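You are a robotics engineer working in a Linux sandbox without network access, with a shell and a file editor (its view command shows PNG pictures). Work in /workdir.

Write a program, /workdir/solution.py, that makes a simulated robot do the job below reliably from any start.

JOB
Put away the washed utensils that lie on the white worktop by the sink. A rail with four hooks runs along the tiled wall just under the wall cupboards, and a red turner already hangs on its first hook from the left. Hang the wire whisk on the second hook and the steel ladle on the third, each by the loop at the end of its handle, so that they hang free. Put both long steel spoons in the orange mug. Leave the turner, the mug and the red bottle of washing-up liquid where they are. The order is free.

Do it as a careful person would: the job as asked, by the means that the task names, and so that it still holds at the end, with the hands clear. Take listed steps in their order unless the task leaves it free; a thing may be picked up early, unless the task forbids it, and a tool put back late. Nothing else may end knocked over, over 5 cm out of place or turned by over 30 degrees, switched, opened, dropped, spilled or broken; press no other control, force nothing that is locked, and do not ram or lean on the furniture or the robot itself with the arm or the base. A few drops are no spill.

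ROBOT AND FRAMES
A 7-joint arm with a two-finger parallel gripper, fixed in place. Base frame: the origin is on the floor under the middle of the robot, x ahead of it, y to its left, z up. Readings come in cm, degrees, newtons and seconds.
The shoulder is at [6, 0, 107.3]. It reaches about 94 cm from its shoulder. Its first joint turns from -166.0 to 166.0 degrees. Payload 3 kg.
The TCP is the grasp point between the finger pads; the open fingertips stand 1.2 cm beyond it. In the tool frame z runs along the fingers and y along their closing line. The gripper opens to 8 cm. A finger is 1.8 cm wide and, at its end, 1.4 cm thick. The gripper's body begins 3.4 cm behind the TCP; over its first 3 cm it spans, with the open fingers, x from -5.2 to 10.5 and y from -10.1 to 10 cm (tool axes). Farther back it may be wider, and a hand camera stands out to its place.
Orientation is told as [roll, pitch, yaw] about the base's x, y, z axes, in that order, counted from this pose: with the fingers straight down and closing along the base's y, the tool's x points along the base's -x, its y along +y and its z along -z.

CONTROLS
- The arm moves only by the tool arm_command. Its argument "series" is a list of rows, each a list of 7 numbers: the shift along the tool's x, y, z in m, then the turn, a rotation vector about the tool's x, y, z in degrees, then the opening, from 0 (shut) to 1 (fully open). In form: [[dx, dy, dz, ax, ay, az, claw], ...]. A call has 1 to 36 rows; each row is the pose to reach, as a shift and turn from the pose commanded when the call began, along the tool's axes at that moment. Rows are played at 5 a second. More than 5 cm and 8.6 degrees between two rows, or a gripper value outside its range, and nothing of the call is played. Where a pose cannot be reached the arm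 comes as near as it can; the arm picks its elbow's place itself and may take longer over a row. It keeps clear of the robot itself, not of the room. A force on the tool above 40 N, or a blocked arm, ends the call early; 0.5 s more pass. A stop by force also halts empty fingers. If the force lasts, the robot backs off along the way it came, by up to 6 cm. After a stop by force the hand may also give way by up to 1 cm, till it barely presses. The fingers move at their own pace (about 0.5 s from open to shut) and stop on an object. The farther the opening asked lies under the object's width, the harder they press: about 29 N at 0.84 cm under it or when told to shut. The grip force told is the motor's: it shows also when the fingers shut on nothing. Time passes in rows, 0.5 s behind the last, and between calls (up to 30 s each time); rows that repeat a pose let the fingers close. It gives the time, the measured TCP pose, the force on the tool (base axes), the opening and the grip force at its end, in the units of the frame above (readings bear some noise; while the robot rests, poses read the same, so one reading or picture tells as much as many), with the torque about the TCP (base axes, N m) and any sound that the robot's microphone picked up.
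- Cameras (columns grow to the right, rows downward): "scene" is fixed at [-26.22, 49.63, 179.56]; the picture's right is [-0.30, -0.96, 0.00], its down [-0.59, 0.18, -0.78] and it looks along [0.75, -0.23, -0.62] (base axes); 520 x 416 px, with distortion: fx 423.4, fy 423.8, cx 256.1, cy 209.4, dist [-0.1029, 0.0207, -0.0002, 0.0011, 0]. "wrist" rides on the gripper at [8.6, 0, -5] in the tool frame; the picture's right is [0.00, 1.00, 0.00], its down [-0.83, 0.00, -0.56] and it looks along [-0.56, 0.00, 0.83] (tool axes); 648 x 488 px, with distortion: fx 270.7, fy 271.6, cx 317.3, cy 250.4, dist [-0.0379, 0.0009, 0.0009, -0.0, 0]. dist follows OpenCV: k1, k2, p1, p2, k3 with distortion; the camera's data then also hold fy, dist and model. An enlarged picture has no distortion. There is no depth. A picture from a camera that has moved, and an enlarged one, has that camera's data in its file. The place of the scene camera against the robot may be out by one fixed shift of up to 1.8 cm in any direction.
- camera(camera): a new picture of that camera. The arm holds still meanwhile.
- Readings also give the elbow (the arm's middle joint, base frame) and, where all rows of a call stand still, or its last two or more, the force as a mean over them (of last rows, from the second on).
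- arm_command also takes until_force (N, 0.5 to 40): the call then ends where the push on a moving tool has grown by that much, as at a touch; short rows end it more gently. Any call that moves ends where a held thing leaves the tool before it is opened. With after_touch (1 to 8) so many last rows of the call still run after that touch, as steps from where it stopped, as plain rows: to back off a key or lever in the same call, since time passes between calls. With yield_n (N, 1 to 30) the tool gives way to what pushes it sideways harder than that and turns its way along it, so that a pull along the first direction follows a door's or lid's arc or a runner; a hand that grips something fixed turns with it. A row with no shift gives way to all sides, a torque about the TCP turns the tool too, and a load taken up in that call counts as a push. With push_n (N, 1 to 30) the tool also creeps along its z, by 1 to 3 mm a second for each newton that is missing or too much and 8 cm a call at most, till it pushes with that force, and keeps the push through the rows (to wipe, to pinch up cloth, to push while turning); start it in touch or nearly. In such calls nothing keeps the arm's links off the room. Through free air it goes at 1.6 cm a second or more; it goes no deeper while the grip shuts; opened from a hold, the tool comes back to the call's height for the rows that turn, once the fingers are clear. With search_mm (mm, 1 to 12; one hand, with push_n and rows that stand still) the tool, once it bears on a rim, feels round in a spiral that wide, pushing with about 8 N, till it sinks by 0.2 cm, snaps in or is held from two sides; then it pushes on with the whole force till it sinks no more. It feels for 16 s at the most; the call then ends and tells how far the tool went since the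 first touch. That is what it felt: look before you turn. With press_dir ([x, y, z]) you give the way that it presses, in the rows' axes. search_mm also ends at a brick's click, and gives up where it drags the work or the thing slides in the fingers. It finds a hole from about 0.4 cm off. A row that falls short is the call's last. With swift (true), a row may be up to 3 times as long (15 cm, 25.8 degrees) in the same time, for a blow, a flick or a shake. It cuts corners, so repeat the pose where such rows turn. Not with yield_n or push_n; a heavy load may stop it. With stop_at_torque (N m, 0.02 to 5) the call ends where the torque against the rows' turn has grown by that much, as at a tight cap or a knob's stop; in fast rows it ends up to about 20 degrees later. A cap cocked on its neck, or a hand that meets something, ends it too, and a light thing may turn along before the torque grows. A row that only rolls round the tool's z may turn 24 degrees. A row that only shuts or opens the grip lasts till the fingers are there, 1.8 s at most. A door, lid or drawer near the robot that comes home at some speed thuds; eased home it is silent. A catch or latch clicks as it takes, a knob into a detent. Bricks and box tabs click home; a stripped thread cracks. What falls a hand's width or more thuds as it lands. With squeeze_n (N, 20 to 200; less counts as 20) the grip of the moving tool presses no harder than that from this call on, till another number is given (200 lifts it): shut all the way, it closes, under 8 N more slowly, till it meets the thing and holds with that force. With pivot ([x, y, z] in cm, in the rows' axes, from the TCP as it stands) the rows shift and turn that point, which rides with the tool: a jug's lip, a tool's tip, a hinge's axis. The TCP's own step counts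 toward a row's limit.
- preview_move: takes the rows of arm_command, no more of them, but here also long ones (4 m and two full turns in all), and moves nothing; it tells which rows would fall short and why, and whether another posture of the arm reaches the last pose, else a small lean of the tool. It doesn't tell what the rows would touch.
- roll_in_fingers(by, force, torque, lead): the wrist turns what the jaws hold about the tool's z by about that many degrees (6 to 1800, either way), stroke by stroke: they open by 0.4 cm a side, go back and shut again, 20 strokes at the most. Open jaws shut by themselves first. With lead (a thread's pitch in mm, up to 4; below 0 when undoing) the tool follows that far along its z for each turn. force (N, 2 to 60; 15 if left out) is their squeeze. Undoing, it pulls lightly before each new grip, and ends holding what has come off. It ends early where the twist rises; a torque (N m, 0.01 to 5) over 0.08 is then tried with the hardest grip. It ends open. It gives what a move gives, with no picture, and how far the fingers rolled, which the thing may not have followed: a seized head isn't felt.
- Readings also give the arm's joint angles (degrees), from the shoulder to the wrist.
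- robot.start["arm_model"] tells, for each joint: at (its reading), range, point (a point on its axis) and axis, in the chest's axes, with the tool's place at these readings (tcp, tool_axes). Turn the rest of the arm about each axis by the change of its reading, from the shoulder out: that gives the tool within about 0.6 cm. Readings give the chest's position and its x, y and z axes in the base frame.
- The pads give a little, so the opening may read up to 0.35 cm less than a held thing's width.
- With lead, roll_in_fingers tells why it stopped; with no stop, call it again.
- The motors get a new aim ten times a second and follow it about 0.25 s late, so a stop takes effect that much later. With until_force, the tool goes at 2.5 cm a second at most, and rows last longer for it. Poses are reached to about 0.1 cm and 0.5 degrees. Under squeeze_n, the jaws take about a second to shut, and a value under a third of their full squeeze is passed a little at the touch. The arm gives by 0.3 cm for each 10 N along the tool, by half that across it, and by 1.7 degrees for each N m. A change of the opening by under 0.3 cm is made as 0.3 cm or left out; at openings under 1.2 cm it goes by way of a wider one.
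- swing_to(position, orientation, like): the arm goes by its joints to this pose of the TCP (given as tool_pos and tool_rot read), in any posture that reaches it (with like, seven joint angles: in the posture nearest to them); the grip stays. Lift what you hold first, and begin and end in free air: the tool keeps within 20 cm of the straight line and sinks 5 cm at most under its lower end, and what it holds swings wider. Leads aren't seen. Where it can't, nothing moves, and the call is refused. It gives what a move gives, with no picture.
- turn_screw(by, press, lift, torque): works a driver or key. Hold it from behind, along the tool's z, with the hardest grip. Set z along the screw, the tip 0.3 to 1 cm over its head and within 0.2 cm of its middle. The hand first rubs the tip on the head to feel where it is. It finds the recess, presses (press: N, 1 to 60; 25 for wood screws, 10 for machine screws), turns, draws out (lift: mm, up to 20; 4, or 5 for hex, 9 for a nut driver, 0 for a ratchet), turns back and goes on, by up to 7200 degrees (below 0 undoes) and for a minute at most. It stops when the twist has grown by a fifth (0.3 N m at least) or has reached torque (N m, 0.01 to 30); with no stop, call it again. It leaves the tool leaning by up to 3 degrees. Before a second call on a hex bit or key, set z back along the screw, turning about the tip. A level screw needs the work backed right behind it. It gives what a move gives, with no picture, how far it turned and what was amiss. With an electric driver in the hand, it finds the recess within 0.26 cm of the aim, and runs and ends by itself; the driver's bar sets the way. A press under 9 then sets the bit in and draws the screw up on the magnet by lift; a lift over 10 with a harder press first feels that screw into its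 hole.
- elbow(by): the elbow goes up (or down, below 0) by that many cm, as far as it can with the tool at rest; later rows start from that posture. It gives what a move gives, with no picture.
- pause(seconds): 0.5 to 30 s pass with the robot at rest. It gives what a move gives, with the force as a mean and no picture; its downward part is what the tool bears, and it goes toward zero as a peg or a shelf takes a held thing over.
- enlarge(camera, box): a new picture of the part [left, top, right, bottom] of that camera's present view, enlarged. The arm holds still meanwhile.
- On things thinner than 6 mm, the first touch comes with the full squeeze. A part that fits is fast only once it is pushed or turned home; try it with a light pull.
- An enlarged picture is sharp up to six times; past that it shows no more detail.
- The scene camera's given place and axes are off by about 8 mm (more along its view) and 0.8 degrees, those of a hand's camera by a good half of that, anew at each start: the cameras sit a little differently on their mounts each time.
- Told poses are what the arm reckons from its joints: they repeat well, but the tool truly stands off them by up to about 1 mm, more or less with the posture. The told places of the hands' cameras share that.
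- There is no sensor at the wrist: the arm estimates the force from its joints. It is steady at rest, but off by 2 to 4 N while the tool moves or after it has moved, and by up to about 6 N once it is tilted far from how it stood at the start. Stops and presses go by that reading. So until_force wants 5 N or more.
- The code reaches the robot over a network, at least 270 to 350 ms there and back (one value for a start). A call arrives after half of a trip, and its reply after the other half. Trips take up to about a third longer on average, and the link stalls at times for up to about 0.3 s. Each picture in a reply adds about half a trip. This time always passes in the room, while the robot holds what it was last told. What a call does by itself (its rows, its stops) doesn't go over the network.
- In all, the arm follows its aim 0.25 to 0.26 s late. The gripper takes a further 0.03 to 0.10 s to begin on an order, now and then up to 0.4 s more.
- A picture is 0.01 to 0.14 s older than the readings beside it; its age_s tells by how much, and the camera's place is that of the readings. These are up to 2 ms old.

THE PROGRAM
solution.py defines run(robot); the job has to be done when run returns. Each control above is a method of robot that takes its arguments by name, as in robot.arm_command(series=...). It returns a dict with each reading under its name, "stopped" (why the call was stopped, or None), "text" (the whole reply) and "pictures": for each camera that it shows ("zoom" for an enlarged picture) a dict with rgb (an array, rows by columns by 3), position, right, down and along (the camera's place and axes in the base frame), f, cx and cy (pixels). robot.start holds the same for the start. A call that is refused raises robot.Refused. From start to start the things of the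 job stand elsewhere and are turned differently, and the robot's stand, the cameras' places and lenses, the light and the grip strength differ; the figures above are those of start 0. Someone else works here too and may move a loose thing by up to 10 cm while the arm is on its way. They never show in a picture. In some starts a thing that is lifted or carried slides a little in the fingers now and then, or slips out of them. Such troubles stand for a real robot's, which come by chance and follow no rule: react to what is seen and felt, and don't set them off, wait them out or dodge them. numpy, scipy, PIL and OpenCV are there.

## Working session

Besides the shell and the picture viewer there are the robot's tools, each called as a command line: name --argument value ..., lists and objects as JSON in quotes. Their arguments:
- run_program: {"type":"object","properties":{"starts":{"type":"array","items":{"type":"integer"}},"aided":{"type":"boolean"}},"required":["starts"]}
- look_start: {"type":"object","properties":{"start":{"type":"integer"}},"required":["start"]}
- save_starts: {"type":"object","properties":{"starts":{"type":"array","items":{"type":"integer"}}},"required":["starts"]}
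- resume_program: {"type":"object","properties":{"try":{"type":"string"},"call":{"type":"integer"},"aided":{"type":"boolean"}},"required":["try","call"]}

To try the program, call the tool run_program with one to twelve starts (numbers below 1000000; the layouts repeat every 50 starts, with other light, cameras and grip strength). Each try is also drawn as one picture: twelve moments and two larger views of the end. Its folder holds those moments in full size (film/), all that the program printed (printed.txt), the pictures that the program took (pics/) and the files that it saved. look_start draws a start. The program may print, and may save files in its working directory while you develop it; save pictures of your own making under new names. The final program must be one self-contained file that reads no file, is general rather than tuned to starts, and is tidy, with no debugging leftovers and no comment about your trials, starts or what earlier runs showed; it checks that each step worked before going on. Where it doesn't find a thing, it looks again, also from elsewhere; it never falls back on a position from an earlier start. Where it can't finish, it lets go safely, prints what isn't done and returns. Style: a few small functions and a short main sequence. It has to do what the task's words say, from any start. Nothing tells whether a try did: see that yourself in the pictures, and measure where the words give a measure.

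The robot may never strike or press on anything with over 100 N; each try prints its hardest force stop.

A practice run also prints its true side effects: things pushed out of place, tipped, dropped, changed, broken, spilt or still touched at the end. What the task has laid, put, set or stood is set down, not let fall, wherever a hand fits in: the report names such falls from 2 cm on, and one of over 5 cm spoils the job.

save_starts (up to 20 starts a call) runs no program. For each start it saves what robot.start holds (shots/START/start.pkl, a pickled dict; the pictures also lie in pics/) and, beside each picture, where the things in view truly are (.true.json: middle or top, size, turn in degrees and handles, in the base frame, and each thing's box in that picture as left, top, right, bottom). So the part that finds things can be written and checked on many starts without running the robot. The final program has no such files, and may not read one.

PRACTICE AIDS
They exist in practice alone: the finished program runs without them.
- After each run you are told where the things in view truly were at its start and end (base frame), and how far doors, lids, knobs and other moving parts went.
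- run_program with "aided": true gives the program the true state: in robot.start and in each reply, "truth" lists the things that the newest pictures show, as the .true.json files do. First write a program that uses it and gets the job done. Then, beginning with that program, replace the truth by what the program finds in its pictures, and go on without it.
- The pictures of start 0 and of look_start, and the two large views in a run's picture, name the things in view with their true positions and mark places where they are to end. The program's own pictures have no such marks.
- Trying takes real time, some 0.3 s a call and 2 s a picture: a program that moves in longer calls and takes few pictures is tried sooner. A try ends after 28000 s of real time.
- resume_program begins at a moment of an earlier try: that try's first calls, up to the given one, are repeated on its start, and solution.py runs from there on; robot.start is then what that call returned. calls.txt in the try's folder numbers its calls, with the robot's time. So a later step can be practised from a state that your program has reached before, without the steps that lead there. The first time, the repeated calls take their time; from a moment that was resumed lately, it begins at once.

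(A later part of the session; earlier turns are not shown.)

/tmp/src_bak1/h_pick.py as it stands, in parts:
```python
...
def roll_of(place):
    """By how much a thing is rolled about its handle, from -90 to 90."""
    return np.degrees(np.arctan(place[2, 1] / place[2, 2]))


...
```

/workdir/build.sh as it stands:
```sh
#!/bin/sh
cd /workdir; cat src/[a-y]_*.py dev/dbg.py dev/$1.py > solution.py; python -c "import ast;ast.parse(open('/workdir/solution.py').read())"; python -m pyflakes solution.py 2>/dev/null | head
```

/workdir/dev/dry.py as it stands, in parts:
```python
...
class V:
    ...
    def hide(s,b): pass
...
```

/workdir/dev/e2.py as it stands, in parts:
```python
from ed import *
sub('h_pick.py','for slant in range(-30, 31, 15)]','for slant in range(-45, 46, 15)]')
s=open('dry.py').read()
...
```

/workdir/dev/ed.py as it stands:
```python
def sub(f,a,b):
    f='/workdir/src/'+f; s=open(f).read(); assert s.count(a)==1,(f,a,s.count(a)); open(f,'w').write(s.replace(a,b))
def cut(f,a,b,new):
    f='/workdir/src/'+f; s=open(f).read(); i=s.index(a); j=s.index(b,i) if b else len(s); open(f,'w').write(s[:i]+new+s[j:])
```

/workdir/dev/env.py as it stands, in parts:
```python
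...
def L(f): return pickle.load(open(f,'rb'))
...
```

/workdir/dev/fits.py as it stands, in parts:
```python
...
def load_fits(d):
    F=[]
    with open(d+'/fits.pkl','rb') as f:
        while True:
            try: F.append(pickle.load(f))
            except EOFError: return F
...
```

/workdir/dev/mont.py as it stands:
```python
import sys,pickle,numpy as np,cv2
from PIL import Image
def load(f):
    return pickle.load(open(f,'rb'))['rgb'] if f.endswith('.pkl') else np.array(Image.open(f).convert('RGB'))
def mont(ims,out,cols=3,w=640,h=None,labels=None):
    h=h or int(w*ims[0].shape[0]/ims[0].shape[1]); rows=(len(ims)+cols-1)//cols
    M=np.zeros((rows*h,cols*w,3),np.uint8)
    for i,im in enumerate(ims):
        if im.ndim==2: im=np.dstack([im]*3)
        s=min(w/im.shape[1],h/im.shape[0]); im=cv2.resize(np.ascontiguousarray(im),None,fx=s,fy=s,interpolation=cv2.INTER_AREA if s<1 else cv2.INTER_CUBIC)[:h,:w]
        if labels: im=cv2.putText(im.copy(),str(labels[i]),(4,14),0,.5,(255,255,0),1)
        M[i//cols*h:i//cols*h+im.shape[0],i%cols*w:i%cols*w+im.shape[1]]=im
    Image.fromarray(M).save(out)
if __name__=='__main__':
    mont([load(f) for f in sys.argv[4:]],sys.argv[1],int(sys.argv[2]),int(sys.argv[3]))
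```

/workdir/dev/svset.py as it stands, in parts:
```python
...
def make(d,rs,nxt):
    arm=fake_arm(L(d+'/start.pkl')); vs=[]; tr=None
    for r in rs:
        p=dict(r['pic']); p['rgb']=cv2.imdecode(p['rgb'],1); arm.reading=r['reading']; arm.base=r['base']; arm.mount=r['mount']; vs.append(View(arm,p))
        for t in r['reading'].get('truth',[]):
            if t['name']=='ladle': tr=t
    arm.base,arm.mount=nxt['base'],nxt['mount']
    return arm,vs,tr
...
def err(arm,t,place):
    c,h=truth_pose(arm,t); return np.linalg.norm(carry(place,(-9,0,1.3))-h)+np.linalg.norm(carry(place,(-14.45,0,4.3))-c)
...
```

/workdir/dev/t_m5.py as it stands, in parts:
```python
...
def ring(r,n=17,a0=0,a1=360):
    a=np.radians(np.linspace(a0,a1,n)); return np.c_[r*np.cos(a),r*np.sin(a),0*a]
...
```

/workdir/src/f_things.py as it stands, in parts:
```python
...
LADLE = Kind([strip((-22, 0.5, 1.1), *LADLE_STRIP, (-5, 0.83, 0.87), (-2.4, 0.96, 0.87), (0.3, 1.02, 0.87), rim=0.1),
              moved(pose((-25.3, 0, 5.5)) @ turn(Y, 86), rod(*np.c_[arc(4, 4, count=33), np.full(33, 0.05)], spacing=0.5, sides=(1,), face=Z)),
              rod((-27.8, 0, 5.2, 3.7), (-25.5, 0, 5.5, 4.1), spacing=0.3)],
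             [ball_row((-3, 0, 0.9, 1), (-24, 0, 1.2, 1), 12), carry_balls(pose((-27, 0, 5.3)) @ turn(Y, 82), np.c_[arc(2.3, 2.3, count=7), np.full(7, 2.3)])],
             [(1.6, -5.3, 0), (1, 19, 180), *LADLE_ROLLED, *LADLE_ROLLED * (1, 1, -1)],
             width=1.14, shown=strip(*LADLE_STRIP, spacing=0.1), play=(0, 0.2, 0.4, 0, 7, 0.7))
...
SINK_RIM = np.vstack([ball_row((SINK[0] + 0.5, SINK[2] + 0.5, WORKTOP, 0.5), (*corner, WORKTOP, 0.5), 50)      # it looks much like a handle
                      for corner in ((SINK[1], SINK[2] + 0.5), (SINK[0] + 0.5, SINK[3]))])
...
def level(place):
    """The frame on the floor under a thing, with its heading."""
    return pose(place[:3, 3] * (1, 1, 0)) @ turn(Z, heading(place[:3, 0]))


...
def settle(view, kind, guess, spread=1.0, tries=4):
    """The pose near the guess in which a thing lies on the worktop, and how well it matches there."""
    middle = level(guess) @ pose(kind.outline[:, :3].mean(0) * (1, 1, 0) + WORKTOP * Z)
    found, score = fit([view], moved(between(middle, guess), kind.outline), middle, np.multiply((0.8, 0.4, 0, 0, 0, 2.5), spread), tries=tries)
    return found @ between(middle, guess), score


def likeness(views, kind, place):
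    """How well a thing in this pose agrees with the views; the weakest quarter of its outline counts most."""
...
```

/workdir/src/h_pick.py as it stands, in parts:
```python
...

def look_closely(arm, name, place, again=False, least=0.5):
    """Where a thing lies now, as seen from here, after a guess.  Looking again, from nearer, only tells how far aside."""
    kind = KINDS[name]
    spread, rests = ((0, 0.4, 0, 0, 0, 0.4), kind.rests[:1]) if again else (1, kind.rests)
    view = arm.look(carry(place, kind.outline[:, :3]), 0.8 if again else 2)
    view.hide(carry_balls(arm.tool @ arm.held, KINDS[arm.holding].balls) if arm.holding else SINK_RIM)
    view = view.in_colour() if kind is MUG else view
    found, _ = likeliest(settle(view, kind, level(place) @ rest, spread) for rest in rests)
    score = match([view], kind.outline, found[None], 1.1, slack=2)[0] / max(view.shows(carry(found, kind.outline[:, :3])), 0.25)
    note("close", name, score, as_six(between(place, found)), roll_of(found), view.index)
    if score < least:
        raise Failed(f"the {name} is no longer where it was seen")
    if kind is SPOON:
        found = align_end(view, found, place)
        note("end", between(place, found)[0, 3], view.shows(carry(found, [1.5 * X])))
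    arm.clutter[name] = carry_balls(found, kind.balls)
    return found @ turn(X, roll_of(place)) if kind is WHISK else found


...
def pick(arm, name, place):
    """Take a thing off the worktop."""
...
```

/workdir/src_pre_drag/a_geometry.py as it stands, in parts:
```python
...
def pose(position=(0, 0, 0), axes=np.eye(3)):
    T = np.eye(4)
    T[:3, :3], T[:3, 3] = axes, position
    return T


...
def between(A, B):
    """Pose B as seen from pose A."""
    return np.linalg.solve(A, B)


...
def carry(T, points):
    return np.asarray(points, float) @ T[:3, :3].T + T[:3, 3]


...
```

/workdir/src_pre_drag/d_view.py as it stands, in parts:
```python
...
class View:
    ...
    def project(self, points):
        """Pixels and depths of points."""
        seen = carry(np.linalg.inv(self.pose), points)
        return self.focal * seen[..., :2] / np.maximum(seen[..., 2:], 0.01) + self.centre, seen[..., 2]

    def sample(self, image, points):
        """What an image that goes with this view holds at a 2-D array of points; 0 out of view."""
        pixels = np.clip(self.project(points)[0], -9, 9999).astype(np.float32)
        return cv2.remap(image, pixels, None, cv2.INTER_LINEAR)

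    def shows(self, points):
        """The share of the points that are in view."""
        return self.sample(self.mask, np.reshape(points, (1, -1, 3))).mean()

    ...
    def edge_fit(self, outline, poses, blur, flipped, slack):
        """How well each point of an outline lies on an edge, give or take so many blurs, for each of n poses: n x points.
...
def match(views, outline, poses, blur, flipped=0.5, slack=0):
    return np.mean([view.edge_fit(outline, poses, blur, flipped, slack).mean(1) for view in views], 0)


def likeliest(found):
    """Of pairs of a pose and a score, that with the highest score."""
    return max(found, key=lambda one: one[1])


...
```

resume_program --try "048_start108" --call 618 --aided true

```text
start 108: the program ran to its end; ended at 2625 s after 642 calls; force stops 0; side effects: none; picture: runs/049_start108/film.png
truly, at the start (base frame, cm): long spoon middle [45.0, -28.9, 91.2], turned 180.0 degrees; mug middle [45.3, -51.6, 95.6], turned 112.0 degrees; whisk middle [52.9, 2.0, 93.7], turned 178.0 degrees; second utensil rail hook top [86.5, 15.0, 142.5], turned -90.0 degrees; ladle middle [50.0, -9.0, 95.4], turned 180.0 degrees; third utensil rail hook top [86.5, 5.0, 142.5], turned -90.0 degrees; long spoon middle [59.6, -26.6, 91.2], turned 91.0 degrees
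truly, at the end (base frame, cm): mug middle [45.3, -51.6, 95.6], turned 112.0 degrees; whisk middle [85.4, 15.7, 128.3], turned -82.0 degrees; second utensil rail hook top [86.5, 15.0, 142.5], turned -90.0 degrees; ladle middle [47.8, 4.7, 94.6], turned -83.0 degrees; third utensil rail hook top [86.5, 5.0, 142.5], turned -90.0 degrees
truly, parts that move: tap spout turns from 0 (shut) to 60 (open) degrees: 0 at the start, 0 to 0 on the way, 0 at the end; food waste dryer start key slides from 0 (shut) to 2 (open) mm: -0 at the start, -0 to -0 on the way, -0 at the end; waste dryer lid turns from 0 (shut) to 95 (open) degrees: -0 at the start, -0 to -0 on the way, -0 at the end; purifier temperature dial turns from 0 (shut) to 120 (open) degrees: -0 at the start, -0 to -0 on the way, -0 at the end; food waste dryer stop key slides from 0 (shut) to 2 (open) mm: -0 at the start, -0 to -0 on the way, -0 at the end; purifier half cup key slides from 0 (shut) to 2 (open) mm: -0 at the start, -0 to -0 on the way, -0 at the end; purifier full cup key slides from 0 (shut) to 2 (open) mm: -0 at the start, -0 to -0 on the way, -0 at the end; hot water unlock key slides from 0 (shut) to 2 (open) mm: -0 at the start, -0 to -0 on the way, -0 at the end
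['whisk', 'first spoon', 'second spoon']
```

```bash
cd /workdir; cut -c1-190 runs/049_start108/log.txt
```

```text
[1301/1764] hangs whisk 0.68 0
[1321/1801] spot mug 0.71 [-40.42 -68.42] 113.12
[1321/1806] spot ladle 0.28 [-38.7   11.38] 87.04
[1321/1810] spot ladle 0.28 [-38.7   11.38] 87.04
[1321/1814] spot first spoon 0.36 [-45.33 -93.88] -102.69
[1321/1817] spot second spoon 0.37 [-45.34 -93.96] -102.60
[1321/1826] again ladle 0.28 [-39.24  11.35] 88.31
[1359/1878] close ladle 0.84 [-0.02 -0.26  0.15 -0.06 -0.39 -0.68] 30.00 5
[1371/1894] stands 1.04 -132.64 [0.23 0.02 0.17 0.   2.04 3.59] 6
[1371/1894]    truth ladle [-37.46  -3.09  95.1 ] -89.00 32
[1374/1899] stands 1.08 -138.51 [ 0.32 -0.12  0.45  0.    1.14  1.7 ] 7
[1425/1971] hook ladle 0.67 [ -0.01 -10.26 142.32] [8, 9]
[1440/1995] close ladle 0.86 [ 0.39 -0.03 -0.01 -0.01 -0.04 -0.06] 30.00 10
[1440/1995] slide ladle [-19.92 -19.31   0.     0.     0.   -60.  ] (-13, 0, 0.87) [  0.   0.   0.   0. 180.   0.] 0
[1467/2035] close ladle 0.85 [-0.9   0.34 -0.58 53.88  5.31 -8.06] 84.00 11
[1497/2079] slid [-1.8, 0.8, 1.3] None 0.00
[1512/2104] close ladle 0.21 [  1.82   0.39  -1.22  64.84  -1.35 -13.28] 150.00 12
[1512/2104] FAILED the ladle is no longer where it was seen
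[1525/2122] hangs whisk 0.68 13
[1546/2162] spot mug 0.50 [-40.44 -68.04] 117.41
[1546/2170] spot ladle 0.32 [-39.99   4.63] 87.25
[1546/2177] spot ladle 0.32 [-39.91   4.58] 86.96
[1546/2181] spot first spoon 0.41 [-39.76  -2.85] 88.83
[1546/2186] spot second spoon 0.41 [-39.68  -3.01] 88.30
[1546/2199] again ladle 0.32 [-39.91   4.58] 86.94
[1580/2247] close ladle 0.68 [  0.47  -0.04   0.12 -23.96  -1.73   2.6 ] 30.00 19
[1592/2264] stands 1.13 -135.37 [-0.57 -0.12  0.66 -0.    2.17  1.48] 20
[1592/2264]    truth ladle [-38.05  -9.4   94.7 ] -89.00 33
[1627/2309] hook ladle 0.67 [  0.11  -9.82 142.69] [21, 22]
[1639/2332] close ladle 0.89 [ 0.72 -0.45  0.2  -0.   -0.02 -0.03] 30.00 23
[1639/2332] slide ladle [-13.27 -19.91   0.     0.     0.   -60.  ] (-13, 0, 0.87) [  0.   0.   0.   0. 180.   0.] 0
[1668/2376] close ladle 0.91 [ -0.31  -0.75   0.11 176.93 -16.1  -28.75] -150.00 24
[1696/2410] slid [0.3, 1.3, 0.9] None 0.00
[1713/2443] close ladle 0.25 [ -0.09   1.03  -0.57 -93.41   3.64   7.81] 115.00 25
[1713/2443] FAILED the ladle is no longer where it was seen
[1727/2464] hangs whisk 0.67 26
[1755/2516] spot mug 0.71 [-40.34 -68.34] 113.82
[1755/2522] spot ladle 0.35 [-39.56   4.83] 88.12
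[1755/2527] spot ladle 0.35 [-39.57   4.83] 88.16
[1755/2532] spot first spoon 0.44 [-39.89  -4.27] 89.57
[1755/2535] spot second spoon 0.43 [-39.9   -4.27] 89.64
[1755/2545] again ladle 0.35 [-39.56   4.83] 88.16
[1795/2607] close ladle 0.68 [ 0.29 -0.52 -0.19 53.88  4.11 -8.84] 84.00 31
[1810/2629] stands 0.96 -132.47 [0.14 0.06 0.13 0.   1.67 3.68] 32
[1810/2629]    truth ladle [-38.12  -9.6   94.7 ] -89.00 33
[1863/2714] hook ladle 0.67 [ -0.02 -10.08 142.42] [33, 34]
[1875/2738] close ladle 0.81 [  0.01   0.43  -0.21 -53.88  -4.57   8.54] 30.00 35
[1875/2738] slide ladle [-13.34  15.85   0.     0.     0.    60.  ] (-13, 0, 0.87) [  0.   0.   0.   0. 180.   0.] 0
[1903/2784] close ladle 0.95 [-1.13  0.59 -0.71 53.87  5.63 -7.85] 84.00 36
[1929/2820] slid [-0.1, 0.3, -0.1] None 0.00
[1956/2865] close ladle 0.24 [ -1.68  -0.05   0.08 125.59 -12.65  -7.25] -150.00 37
[1956/2865] FAILED the ladle is no longer where it was seen
[1969/2885] hangs whisk 0.66 38
[1996/2938] spot mug 0.65 [-40.42 -68.54] 113.22
[1996/2944] spot ladle 0.30 [-39.7    3.52] 90.00
[1996/2951] spot ladle 0.30 [-39.7    3.52] 90.00
[1996/2955] spot first spoon 0.39 [-40.13  -4.02] 90.60
[1996/2959] spot second spoon 0.40 [-39.97  -3.57] 89.76
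[1996/2972] again ladle 0.33 [-40.19 -28.48] -92.30
[2033/3025] close ladle 0.60 [   0.46   -1.08   -0.34 -113.97   11.84   16.27] -115.00 44
[2033/3025] again ladle 0.30 [-39.7    3.52] 90.00
[2040/3040] close ladle 0.70 [   0.88    0.25   -0.52 -118.21   -2.1    25.45] 30.00 45
[2054/3060] stands 1.01 -133.71 [ 0.31  0.14 -0.16  0.    1.6  -1.13] 46
[2054/3060]    truth ladle [-38.08  -9.77  94.6 ] -89.00 33
[2099/3132] hook ladle 0.71 [  0.02 -10.17 142.31] [47, 48]
[2111/3154] close ladle 0.85 [ 0.48 -0.24  0.1  -0.04 -0.28 -0.48] 30.00 49
[2111/3155] slide ladle [-13.34  15.86   0.     0.     0.    60.  ] (-13, 0, 0.87) [  0.   0.   0.   0. 180.   0.] 0
[2139/3200] close ladle 0.93 [  0.13  -1.07   0.26 176.94 -16.24 -28.67] -150.00 50
[2164/3236] slid [-0.4, 2.2, 1.3] None 0.00
[2190/3282] close ladle 0.25 [-2.27 -0.55  1.11 34.25  1.45 -5.83] -115.00 51
[2190/3282] FAILED the ladle is no longer where it was seen
[2203/3301] hangs whisk 0.68 52
[2224/3341] spot mug 0.71 [-40.45 -68.38] 112.33
[2224/3345] spot ladle 0.34 [-40.56   4.5 ] 88.11
[2224/3349] spot ladle 0.34 [-40.26   4.63] 87.12
[2224/3352] spot first spoon 0.43 [-40.04  -4.41] 89.84
[2224/3355] spot second spoon 0.43 [-40.04  -4.41] 89.84
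[2224/3363] again ladle 0.37 [-41.32   1.91] 94.26
[2256/3408] close ladle 0.67 [  0.06  -1.79  -0.41  83.63   3.42 -13.04] 84.00 57
[2265/3422] stands 0.99 -135.58 [ 0.1   0.04 -0.12  0.    1.34 -2.18] 58
[2265/3422]    truth ladle [-38.06  -9.78  94.6 ] -89.00 33
[2307/3485] hook ladle 0.68 [  0.03 -10.15 142.36] [59, 60]
[2319/3506] close ladle 0.87 [  2.7    0.64   0.05 -53.88  -4.97   8.28] 30.00 61
[2319/3506] slide ladle [-13.34  15.86   0.     0.     0.    60.  ] (-13, 0, 0.87) [  0.   0.   0.   0. 180.   0.] 0
[2346/3549] close ladle 0.99 [-2.    0.57 -0.62 53.87  5.69 -7.82] 84.00 62
[2372/3582] slid [-0.8, 0.8, 0.4] None 0.00
[2398/3620] close ladle 0.24 [ -1.1    0.08  -0.73 159.65  -6.67 -10.92] -115.00 63
[2398/3620] FAILED the ladle is no longer where it was seen
[2414/3642] hangs whisk 0.68 64
[2439/3690] spot mug 0.50 [-40.38 -68.51] 117.70
[2439/3698] spot ladle 0.33 [-41.73   2.05] 96.00
[2439/3706] spot ladle 0.33 [-41.73   2.05] 96.00
[2439/3711] spot first spoon 0.42 [-41.06  -4.69] 95.50
[2439/3716] spot second spoon 0.41 [-41.23  -4.19] 95.67
[2439/3730] again ladle 0.33 [-41.73   2.05] 96.00
[2474/3776] close ladle 0.69 [ 1.13  0.4   0.2  30.21 -2.32  0.07] 180.00 70
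[2484/3789] stands 0.93 -138.23 [-0.09  0.05 -0.2   0.    0.64 -2.29] 71
[2484/3789]    truth ladle [-38.65 -10.66  94.6 ] -83.00 33
[2530/3856] hook ladle 0.55 [  0.05 -10.21 142.32] [72, 73]
[2544/3881] close ladle 0.84 [   0.43   -0.1    -0.78 -147.12    6.29   30.84] 30.00 74
[2544/3881] slide ladle [-12.44  13.29   0.     0.     0.    60.  ] (-13, 0, 0.87) [  0.   0.   0.   0. 180.   0.] 0
[2572/3924] close ladle 0.99 [-1.15  0.48 -0.64 53.88  5.26 -8.09] 84.00 75
[2598/3958] slid [-0.3, 1.7, 1.1] None 0.00
[2625/3999] close ladle 0.24 [  0.13   0.18  -0.68 160.55  -8.54  -4.34] -115.00 76
[2625/3999] FAILED the ladle is no longer where it was seen
```

```bash
cd /workdir/dev; cat t_v.py; ./py t_v.py 3 640 049_108:5,10,11,12,23,24
```

```text
from fits import *
# usage: cols width run:spec ...   spec = vN (view) or N (fit on view N, last one)
ims=[];lab=[];cache={}
for a in sys.argv[3:]:
    r,specs=a.split(':'); d=glob.glob('../runs/'+r.replace('_','_start'))[0]
    if d not in cache: cache[d]=(*load_run(d),load_fits(d))
    arm,vs,F=cache[d]
    for sp in specs.split(','):
        if sp[0]=='v': ims.append(np.uint8(np.clip(vs[int(sp[1:])].rgb,0,255))); lab.append(r+' '+sp); continue
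        i=int(sp.rstrip('c')); f=[f for f in F if i in f['ids']][-1]
        ims.append(overlay(arm,vs,f,i,30*(sp[-1]=='c'))); lab.append('%s %s v%d %.2f'%(r,f['by'],i,f['score']))
mont(ims,'/workdir/v/a.png',int(sys.argv[1]),int(sys.argv[2]),int(int(sys.argv[2])*.753),labels=lab)
```

View /workdir/v/a.png

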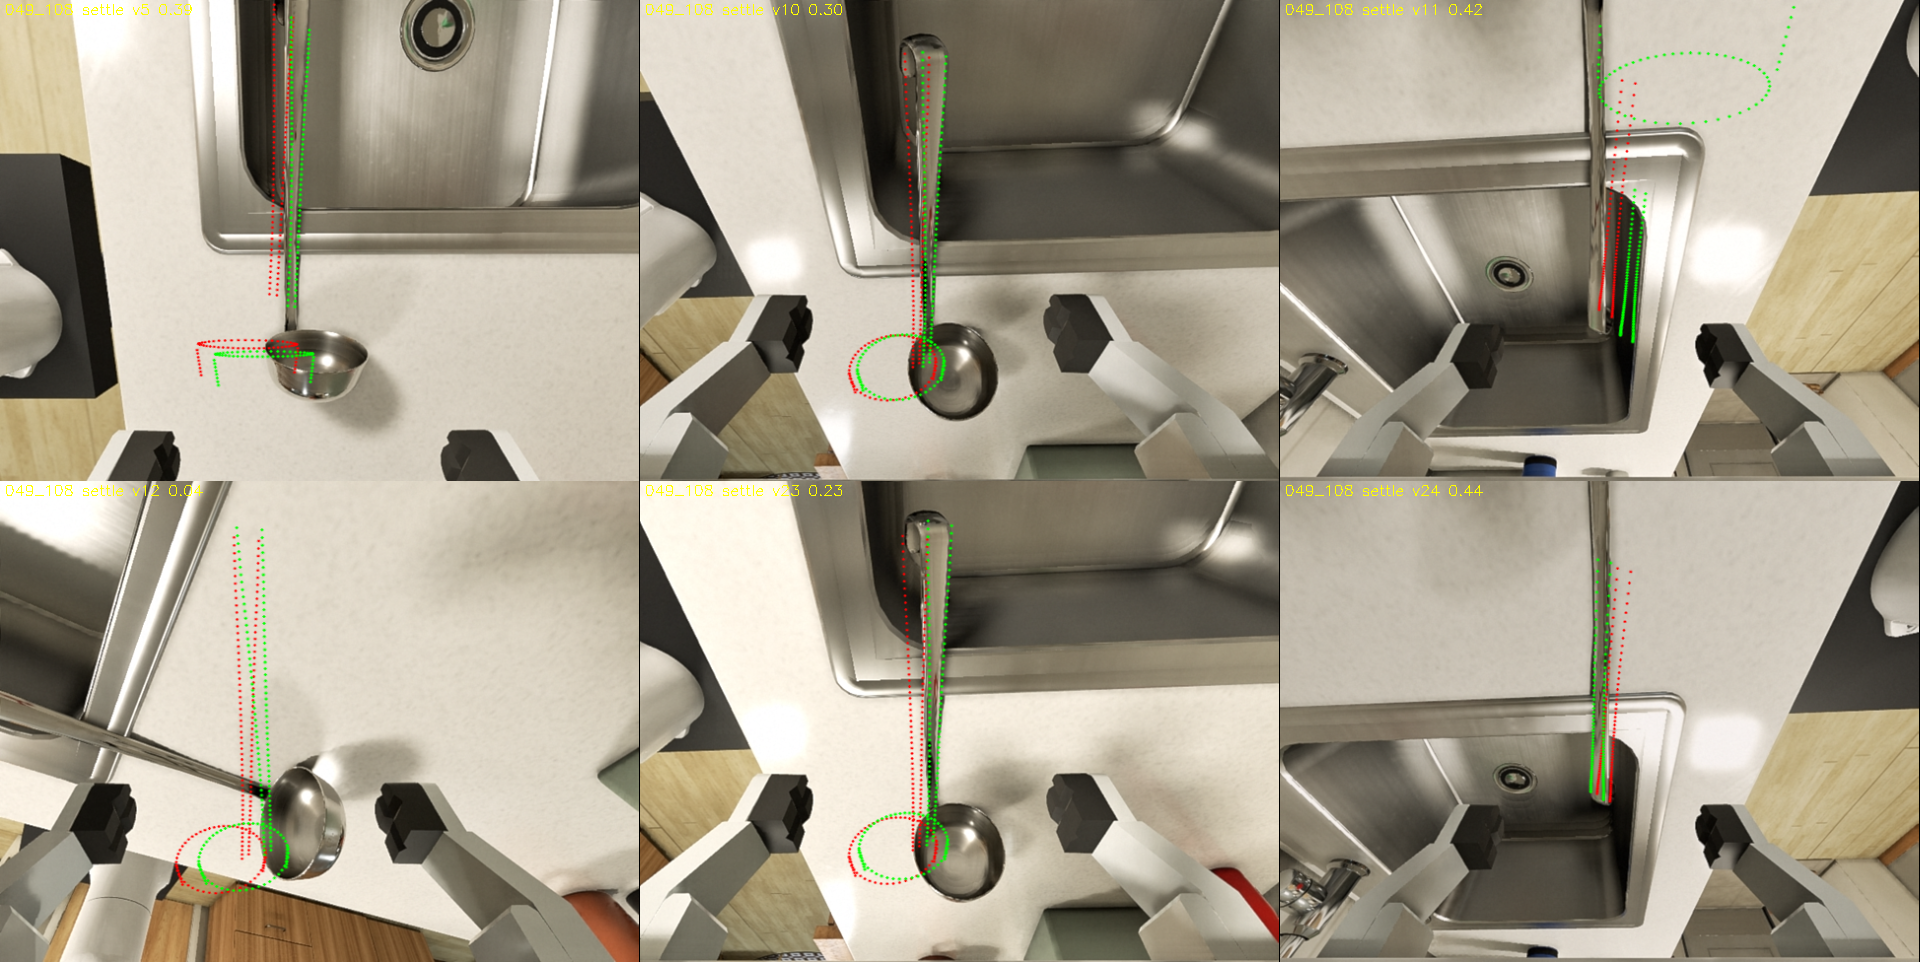

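```bash
cd /workdir/dev; cat > e3.py <<'E'
from ed import *
sub('h_pick.py','''    spread, rests = ((0, 0.4, 0, 0, 0, 0.4), kind.rests[:1]) if again else (1, kind.rests)
''','')
sub('h_pick.py','''    found, _ = likeliest(settle(view, kind, level(place) @ rest, spread) for rest in rests)
''','''    rests = sorted(kind.rests, key=lambda rest: abs(roll_of(rest) - roll_of(place)))
    may_have_rolled = not again and view.shows(carry(place, kind.balls[-7:, :3])) > 0.5        # only the ladle's bowl can tell
    found, _ = likeliest(settle(view, kind, level(place) @ rest, (0, 0.4, 0, 0, 0, 0.4) if again else 1)
                         for rest in (rests if may_have_rolled else rests[:1]))
''')
E
./py e3.py; ./py t_v.py 3 640 049_108:v19,v31,v44,v45,v57,v70; grep -n "" ../runs/049_start108/log.txt | sed -n '1,3p' >/dev/null
```

```text
(no output)
```

View /workdir/v/a.png

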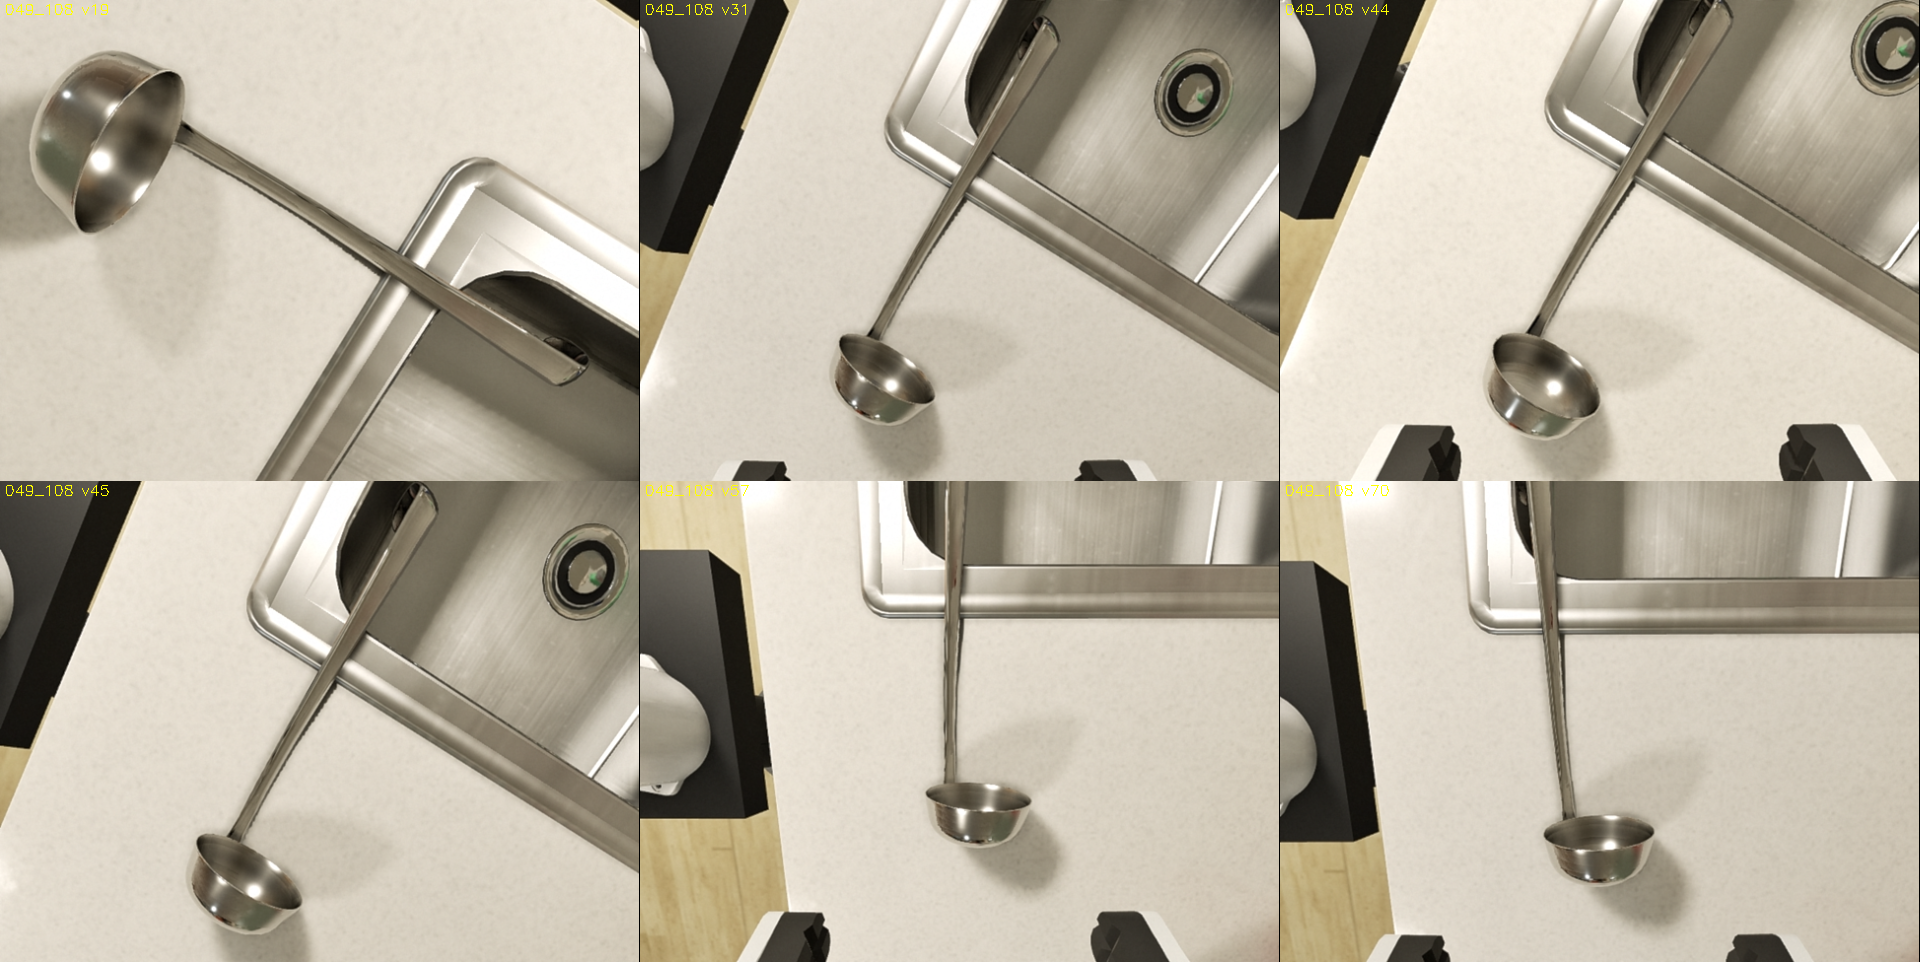

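```bash
cd /workdir/dev; cat fits.py; cat > t_roll.py <<'E'
from svset import *
def procr(A,B):
    ca,cb=A.mean(0),B.mean(0); R=Rotation.align_vectors(B-cb,A-ca)[0].as_matrix(); return pose(cb-R@ca,R)
if __name__=='__main__':
  out=[]
  for d in sorted(glob.glob('../runs/03[2-9]_*')+glob.glob('../runs/04*')):
    try: F=load_fits(d)
    except Exception: continue
    byv={}
    for f in F:
        if f['by']=='settle' and len(f['outline'])==len(LADLE.outline): byv.setdefault(f['ids'][0],[]).append(f)
    for i,fs in byv.items():
        r=L(d+'/view%03d.pkl'%i)
        if r['tag']!='look_closely' or len(fs)<5: continue
        ts=[t for t in r['reading'].get('truth',[]) if t['name']=='ladle']
        if not ts: continue
        f=fs[0]; guess=f['start']@procr(LADLE.outline[:,:3],f['outline'][:,:3])
        out.append((d,i,guess,ts[0]))
  pickle.dump(out,open('rollset.pkl','wb'))
  print(len(out),[(d[8:],i,t['tilt']) for d,i,g,t in out if t['tilt']>12])
E
./py t_roll.py
```

```text
from env import *
def load_fits(d):
    F=[]
    with open(d+'/fits.pkl','rb') as f:
        while True:
            try: F.append(pickle.load(f))
            except EOFError: return F
def overlay(arm,vs,f,i,crop=None):
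    arm.base,arm.mount=f['base'],f['mount']; v=vs[i].in_hand() if f['riding'] else vs[i]
    im=draw(v,f['outline'],f['start'],col=(255,0,0),rad=.7); im=draw(v,f['outline'],f['T'],im,rad=.9)
    if crop:
        p=v.project(carry(f['T'],f['outline'][:,:3]))[0]; lo=np.clip(p.min(0)-crop,0,None).astype(int); hi=(p.max(0)+crop).astype(int)
        if (hi>lo+5).all() and lo[0]<im.shape[1]-5 and lo[1]<im.shape[0]-5: im=im[lo[1]:hi[1],lo[0]:hi[0]]
    return im
if __name__=='__main__':
    d=sys.argv[1]; arm,vs=load_run(d); F=load_fits(d)
    if len(sys.argv)==2:
        for k,f in enumerate(F):
            if len(f['ids'])>1 or f['by'] not in('settle','refine_kitchen') or f['ids'][0]>3: print(k,f['by'],f['ids'],'%.2f'%f['score'],as_six(between(f['start'],f['T'])))
    else:
        ims=[];lab=[]
        for a in sys.argv[4:]:
            if a[0]=='v': ims.append(vs[int(a[1:])].rgb); lab.append(a+' '+vs[int(a[1:])].tag); continue
            k=int(a.rstrip('c')); f=F[k]
            for i in f['ids']: ims.append(overlay(arm,vs,f,i,30*(a[-1]=='c'))); lab.append('%d %s v%d %.2f'%(k,f['by'],i,f['score']))
        mont(ims,'/workdir/v/a.png',int(sys.argv[2]),int(sys.argv[3]),int(int(sys.argv[3])*.753),labels=lab)
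275 [('033_start66', 13, 32), ('033_start66', 14, 32), ('033_start66', 15, 32), ('033_start66', 16, 32), ('033_start66', 21, 32), ('033_start66', 22, 32), ('033_start66', 23, 32), ('033_start66', 24, 32), ('033_start66', 30, 32), ('033_start66', 31, 32), ('033_start66', 32, 32), ('033_start66', 33, 32), ('033_start66', 38, 32), ('033_start66', 39, 32), ('033_start66', 40, 32), ('033_start66', 41, 32), ('033_start66', 47, 32), ('033_start66', 48, 32), ('033_start66', 49, 32), ('033_start66', 50, 32), ('033_start67', 13, 32), ('033_start67', 14, 32), ('033_start67', 15, 32), ('033_start67', 16, 32), ('033_start67', 21, 32), ('033_start67', 22, 32), ('033_start67', 23, 32), ('033_start67', 24, 32), ('033_start67', 30, 32), ('033_start67', 31, 32), ('033_start67', 32, 32), ('033_start67', 33, 32), ('033_start67', 38, 32), ('033_start67', 39, 32), ('033_start67', 40, 32), ('033_start67', 41, 32), ('033_start67', 47, 32), ('033_start67', 48, 32), ('033_start67', 49, 32), ('033_start67', 50, 32), ('034_start67', 0, 32), ('034_start67', 1, 32), ('035_start67', 4, 32), ('035_start67', 13, 45), ('035_start67', 29, 125), ('036_start69', 29, 83), ('036_start69', 34, 37), ('036_start69', 35, 28), ('036_start69', 36, 32), ('036_start69', 37, 28), ('036_start69', 43, 32), ('036_start69', 44, 28), ('036_start69', 45, 32), ('036_start69', 46, 28), ('036_start69', 51, 32), ('036_start69', 52, 28), ('036_start69', 53, 32), ('036_start69', 54, 28), ('036_start69', 60, 32), ('036_start69', 61, 28), ('036_start69', 62, 32), ('036_start69', 63, 28), ('036_start69', 68, 32), ('036_start69', 69, 28), ('036_start69', 70, 32), ('036_start69', 71, 28), ('036_start69', 77, 32), ('036_start69', 78, 28), ('036_start69', 79, 22), ('036_start69', 80, 28), ('036_start69', 85, 22), ('036_start69', 86, 28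), ('036_start69', 87, 23), ('036_start69', 88, 28), ('037_start67', 4, 32), ('037_start67', 13, 28), ('037_start67', 29, 125), ('037_start67', 39, 125), ('043_start84', 30, 30), ('045_start89', 36, 33), ('045_start89', 37, 33), ('045_start89', 38, 33), ('045_start89', 39, 33), ('045_start89', 47, 33), ('048_start108', 80, 28), ('048_start110', 83, 53), ('048_start110', 84, 53), ('048_start110', 85, 53), ('048_start110', 86, 53), ('048_start110', 95, 53), ('048_start110', 96, 53), ('048_start110', 97, 53), ('048_start110', 98, 53), ('048_start110', 108, 53), ('048_start110', 109, 53), ('048_start110', 110, 53), ('048_start110', 111, 53), ('048_start110', 120, 53), ('048_start110', 121, 53), ('048_start110', 122, 53), ('048_start110', 123, 53), ('048_start110', 133, 53), ('048_start110', 134, 53), ('048_start110', 135, 53), ('048_start110', 136, 53), ('048_start110', 145, 53), ('048_start110', 146, 53), ('048_start110', 147, 53), ('048_start110', 148, 53), ('048_start110', 158, 53), ('048_start110', 159, 53), ('048_start110', 160, 53), ('048_start110', 161, 53), ('048_start110', 170, 53), ('048_start110', 171, 53), ('048_start110', 172, 53), ('048_start110', 173, 53), ('048_start110', 189, 53), ('048_start110', 190, 53), ('048_start110', 191, 53), ('048_start110', 192, 53), ('048_start110', 202, 53), ('048_start110', 203, 53), ('048_start110', 204, 53), ('048_start110', 205, 53), ('048_start110', 214, 53), ('048_start110', 215, 53), ('048_start110', 216, 53), ('048_start110', 217, 53), ('048_start110', 227, 53), ('048_start110', 228, 53), ('048_start110', 229, 53), ('048_start110', 230, 53), ('048_start110', 239, 53), ('048_start110', 240, 53), ('048_start110', 241, 53), ('048_start110', 242, 53), ('048_start110', 258, 53), ('048_start110', 259, 53), ('048_start110', 260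, 53), ('048_start110', 261, 53), ('048_start110', 271, 53), ('048_start110', 272, 53), ('048_start110', 273, 53), ('048_start110', 274, 53), ('048_start110', 283, 53), ('048_start110', 284, 53), ('048_start110', 285, 53), ('048_start110', 286, 53), ('049_start108', 5, 32), ('049_start108', 10, 32), ('049_start108', 11, 32), ('049_start108', 12, 33), ('049_start108', 19, 33), ('049_start108', 23, 33), ('049_start108', 24, 33), ('049_start108', 25, 33), ('049_start108', 31, 33), ('049_start108', 35, 33), ('049_start108', 36, 33), ('049_start108', 37, 33), ('049_start108', 44, 33), ('049_start108', 45, 33), ('049_start108', 49, 33), ('049_start108', 50, 33), ('049_start108', 51, 33), ('049_start108', 57, 33), ('049_start108', 61, 33), ('049_start108', 62, 33), ('049_start108', 63, 33), ('049_start108', 70, 33), ('049_start108', 74, 33), ('049_start108', 75, 33), ('049_start108', 76, 33)]
```

```bash
cd /workdir/dev; cat > t_roll2.py <<'E'
from svset import *
S=L('rollset.pkl'); seen=collections.Counter(); pick=[]
for d,i,g,t in S:
    key=(d,t['tilt'] if t['tilt']>12 else 0); seen[key]+=1
    if seen[key]<=(30 if '049' in d else 5 if t['tilt']>12 else 1): pick.append((d,i,g,t))
part=int(sys.argv[1]); out=[]
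BOWLROWS=LADLE.outline[:,0]<-23
for d,i,g,t in pick[part::2]:
    r=L(d+'/view%03d.pkl'%i); arm,vs,_=make(d,[r],r); v=vs[0]; v.hide(SINK_RIM)
    if err(arm,t,g)>14: continue
    rows=[]
    for rest in LADLE.rests:
        T,s=settle(v,LADLE,level(g)@rest,1)
        e=v.edge_fit(LADLE.outline,T[None],1.1,.5,2)[0]
        sh=v.sample(v.mask,carry(T,LADLE.outline[None,:,:3]))[0]
        # darkness inside the bowl against a ring round it
        c,dep=v.project(carry(T,(-26.6,0,5.3))); rad=v.focal[0]/dep
        yy,xx=np.mgrid[:v.shade.shape[0],:v.shade.shape[1]]; rr=np.hypot(xx-c[0],yy-c[1])/rad
        ins=(rr<2.2)&(v.mask>0); ring=(rr>5)&(rr<6.5)&(v.mask>0)
        dark=np.median(v.shade[ring])-v.shade[ins].mean() if ins.sum()>20 and ring.sum()>20 else 0
        rows.append((roll_of(T),err(arm,t,T),s,likeness([v],LADLE,T),e[BOWLROWS].mean(),e[~BOWLROWS].mean(),sh[BOWLROWS].mean(),dark))
    out.append((d[8:],i,t['tilt'],np.array(rows)))
pickle.dump(out,open(f'/tmp/roll{part}.pkl','wb'))
E
(./py t_roll2.py 0 & ./py t_roll2.py 1; wait); cat > t_roll3.py <<'E'
from env import *
O=L('/tmp/roll0.pkl')+L('/tmp/roll1.pkl'); O.sort(key=lambda o:o[:2])
crit={'fit':lambda R:R[:,2],'like':lambda R:R[:,3],'half':lambda R:R[:,4]+R[:,5],'bowl2':lambda R:2*R[:,4]+R[:,5],'fit+dark':lambda R:R[:,2]+.3*np.clip(R[:,7],0,.6),'half+dark':lambda R:R[:,4]+R[:,5]+np.clip(R[:,7],0,.6)}
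bad=collections.Counter(); n=0
for d,i,tilt,R in O:
    best=R[:,1].argmin()
    if R[best,6]<.4: continue
    n+=1; ch={k:f(R).argmax() for k,f in crit.items()}
    wrong={k:abs(R[c,0]-R[best,0])>5 and R[c,1]>R[best,1]+.5 for k,c in ch.items()}
    for k in crit: bad[k]+=wrong[k]
    if any(wrong.values()): print(d,i,tilt,'true',R[best].round(2),{k:int(R[c,0]) for k,c in ch.items() if wrong[k]})
print(n,bad)
E
./py t_roll3.py
```

```text
033_start66 16 32 true [30.    0.86  0.73  0.53  1.12  0.69  1.    0.41] {'like': 53}
033_start66 21 32 true [30.    1.07  0.73  0.54  1.04  0.75  1.    0.42] {'like': 54}
035_start67 29 125 true [-54.     3.24   0.56   0.52   0.31   0.9    0.94   0.53] {'fit': -84, 'like': -84, 'half': -84, 'fit+dark': -84, 'half+dark': -84}
036_start69 34 37 true [30.    0.97  0.6   0.49  1.1   0.54  1.    0.06] {'fit': 54, 'like': 54}
037_start67 29 125 true [-115.      3.12    0.72    0.65    0.69    0.94    0.96    0.55] {'fit': -84, 'like': -84}
037_start67 39 125 true [-115.      2.94    0.66    0.63    0.71    0.91    1.      0.46] {'fit': -84, 'like': -84, 'half': -84, 'bowl2': -84, 'fit+dark': -84, 'half+dark': -84}
040_start71 22 0 true [84.    2.96  0.18  0.28  0.58  0.26  0.81  0.4 ] {'fit': 29, 'like': 150, 'half': 150, 'bowl2': 29, 'fit+dark': 150, 'half+dark': 150}
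040_start75 22 0 true [0.   0.55 0.5  0.45 0.63 0.62 0.45 0.46] {'fit': -53, 'fit+dark': -53}
040_start78 22 0 true [0.   1.02 0.56 0.62 0.9  0.58 0.9  0.26] {'fit+dark': -53}
048_start102 22 1 true [150.     4.23   0.11   0.39   0.55   0.54   1.     0.14] {'fit': 29, 'bowl2': 29, 'fit+dark': 29}
048_start105 23 0 true [-30.     1.35   0.43   0.47   0.97   0.39   0.87   0.29] {'fit+dark': -54}
049_start108 31 33 true [30.    1.6   0.44  0.51  0.58  0.66  1.    0.68] {'fit': 180, 'like': 150, 'fit+dark': 84}
049_start108 57 33 true [115.     4.97   0.35   0.44   0.27   0.71   1.     0.6 ] {'fit': 84, 'fit+dark': 84, 'half+dark': 84}
049_start108 70 33 true [30.    1.67  0.36  0.48  0.54  0.64  1.    0.7 ] {'fit': 150, 'like': 150, 'half': 150, 'fit+dark': 150, 'half+dark': 150}
106 Counter({'fit': np.int64(10), 'fit+dark': np.int64(10), 'like': np.int64(9), 'half+dark': np.int64(5), 'half': np.int64(4), 'bowl2': np.int64(3)})
```

```bash
cd /workdir/dev; sed -i "s/^crit=.*/crit={'bowl2':lambda R:2*R[:,4]+R[:,5],'fit+bowl':lambda R:R[:,2]+R[:,4],'2fit+bowl':lambda R:2*R[:,2]+R[:,4]}/" t_roll3.py; ./py t_roll3.py
```

```text
035_start67 29 125 true [-54.     3.24   0.56   0.52   0.31   0.9    0.94   0.53] {'fit+bowl': -84, '2fit+bowl': -84}
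037_start67 39 125 true [-115.      2.94    0.66    0.63    0.71    0.91    1.      0.46] {'bowl2': -84, 'fit+bowl': -84, '2fit+bowl': -84}
040_start71 22 0 true [84.    2.96  0.18  0.28  0.58  0.26  0.81  0.4 ] {'bowl2': 29, 'fit+bowl': 29, '2fit+bowl': 29}
048_start102 22 1 true [150.     4.23   0.11   0.39   0.55   0.54   1.     0.14] {'bowl2': 29, 'fit+bowl': 29, '2fit+bowl': 29}
049_start108 57 33 true [115.     4.97   0.35   0.44   0.27   0.71   1.     0.6 ] {'fit+bowl': 84, '2fit+bowl': 84}
049_start108 70 33 true [30.    1.67  0.36  0.48  0.54  0.64  1.    0.7 ] {'fit+bowl': 150, '2fit+bowl': 150}
106 Counter({'fit+bowl': np.int64(6), '2fit+bowl': np.int64(6), 'bowl2': np.int64(3)})
```

```bash
cd /workdir/dev; cat > e4.py <<'E'
from ed import *
cut('h_pick.py','    rests = sorted(kind.rests','    score = match([view], kind.outline, found','''    found = settle(view, kind, level(place) @ (ladle_rest(view, place) if kind is LADLE and not again else kind.rests[0]),
                   (0, 0.4, 0, 0, 0, 0.4) if again else 1)[0]
''')
sub('h_pick.py','def look_closely(','''def ladle_rest(view, place):
    """How far the ladle is rolled.  Its bowl tells, and if that is out of view the guess stands."""
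    bowl = LADLE.outline[LADLE.outline[:, 0] < -23]
    if view.shows(carry(place, bowl[:, :3])) < 0.4:
        return between(level(place), place)
    found = np.array([settle(view, LADLE, level(place) @ rest, tries=3)[0] for rest in LADLE.rests])
    return LADLE.rests[match([view], np.vstack([LADLE.outline, bowl, bowl]), found, 1.1, slack=2).argmax()]


def look_closely(''')
E
./py e4.py; sed -n '/^def ladle_rest/,/^def find_loop/p' ../src/h_pick.py; cd ..; ./build.sh res
```

```text
def ladle_rest(view, place):
    """How far the ladle is rolled.  Its bowl tells, and if that is out of view the guess stands."""
    bowl = LADLE.outline[LADLE.outline[:, 0] < -23]
    if view.shows(carry(place, bowl[:, :3])) < 0.4:
        return between(level(place), place)
    found = np.array([settle(view, LADLE, level(place) @ rest, tries=3)[0] for rest in LADLE.rests])
    return LADLE.rests[match([view], np.vstack([LADLE.outline, bowl, bowl]), found, 1.1, slack=2).argmax()]


def look_closely(arm, name, place, again=False, least=0.5):
    """Where a thing lies now, as seen from here, after a guess.  Looking again, from nearer, only tells how far aside."""
    kind = KINDS[name]
    view = arm.look(carry(place, kind.outline[:, :3]), 0.8 if again else 2)
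    view.hide(carry_balls(arm.tool @ arm.held, KINDS[arm.holding].balls) if arm.holding else SINK_RIM)
    view = view.in_colour() if kind is MUG else view
    found = settle(view, kind, level(place) @ (ladle_rest(view, place) if kind is LADLE and not again else kind.rests[0]),
                   (0, 0.4, 0, 0, 0, 0.4) if again else 1)[0]
    score = match([view], kind.outline, found[None], 1.1, slack=2)[0] / max(view.shows(carry(found, kind.outline[:, :3])), 0.25)
    note("close", name, score, as_six(between(place, found)), roll_of(found), view.index)
    if score < least:
        raise Failed(f"the {name} is no longer where it was seen")
    if kind is SPOON:
        found = align_end(view, found, place)
        note("end", between(place, found)[0, 3], view.shows(carry(found, [1.5 * X])))
    arm.clutter[name] = carry_balls(found, kind.balls)
    return found @ turn(X, roll_of(place)) if kind is WHISK else found


def find_loop(arm, place):
```

resume_program --try "048_start108" --call 618 --aided true

```text
start 108: the program ran to its end; ended at 1971 s after 329 calls; force stops 0; side effects: none; picture: runs/050_start108/film.png
truly, at the start (base frame, cm): long spoon middle [45.0, -28.9, 91.2], turned 180.0 degrees; mug middle [45.3, -51.6, 95.6], turned 112.0 degrees; whisk middle [52.9, 2.0, 93.7], turned 178.0 degrees; second utensil rail hook top [86.5, 15.0, 142.5], turned -90.0 degrees; ladle middle [50.0, -9.0, 95.4], turned 180.0 degrees; third utensil rail hook top [86.5, 5.0, 142.5], turned -90.0 degrees; long spoon middle [59.6, -26.6, 91.2], turned 91.0 degrees
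truly, at the end (base frame, cm): mug middle [45.3, -51.6, 95.6], turned 112.0 degrees; whisk middle [85.4, 15.7, 128.3], turned -82.0 degrees; second utensil rail hook top [86.5, 15.0, 142.5], turned -90.0 degrees; ladle middle [87.2, 3.3, 127.5], turned 69.0 degrees; third utensil rail hook top [86.5, 5.0, 142.5], turned -90.0 degrees; turner middle [86.3, 25.0, 126.6], turned 180.0 degrees; tap spout middle [77.5, 35.3, 118.2], turned to 0.0 degrees (shut 0.0, open 60.0)
truly, parts that move: purifier temperature dial turns from 0 (shut) to 120 (open) degrees: -0 at the start, -0 to -0 on the way, -0 at the end; food waste dryer stop key slides from 0 (shut) to 2 (open) mm: -0 at the start, -0 to -0 on the way, -0 at the end; food waste dryer start key slides from 0 (shut) to 2 (open) mm: -0 at the start, -0 to -0 on the way, -0 at the end; waste dryer lid turns from 0 (shut) to 95 (open) degrees: -0 at the start, -0 to -0 on the way, -0 at the end; tap spout turns from 0 (shut) to 60 (open) degrees: 0 at the start, 0 to 0 on the way, 0 at the end; tap lever turns from 0 (shut) to 40 (open) degrees: -0 at the start, -0 to -0 on the way, -0 at the end; purifier full cup key slides from 0 (shut) to 2 (open) mm: -0 at the start, -0 to -0 on the way, -0 at the end; hot water unlock key slides from 0 (shut) to 2 (open) mm: -0 at the start, -0 to -0 on the way, -0 at the end
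['whisk', 'first spoon', 'second spoon', 'ladle']
```

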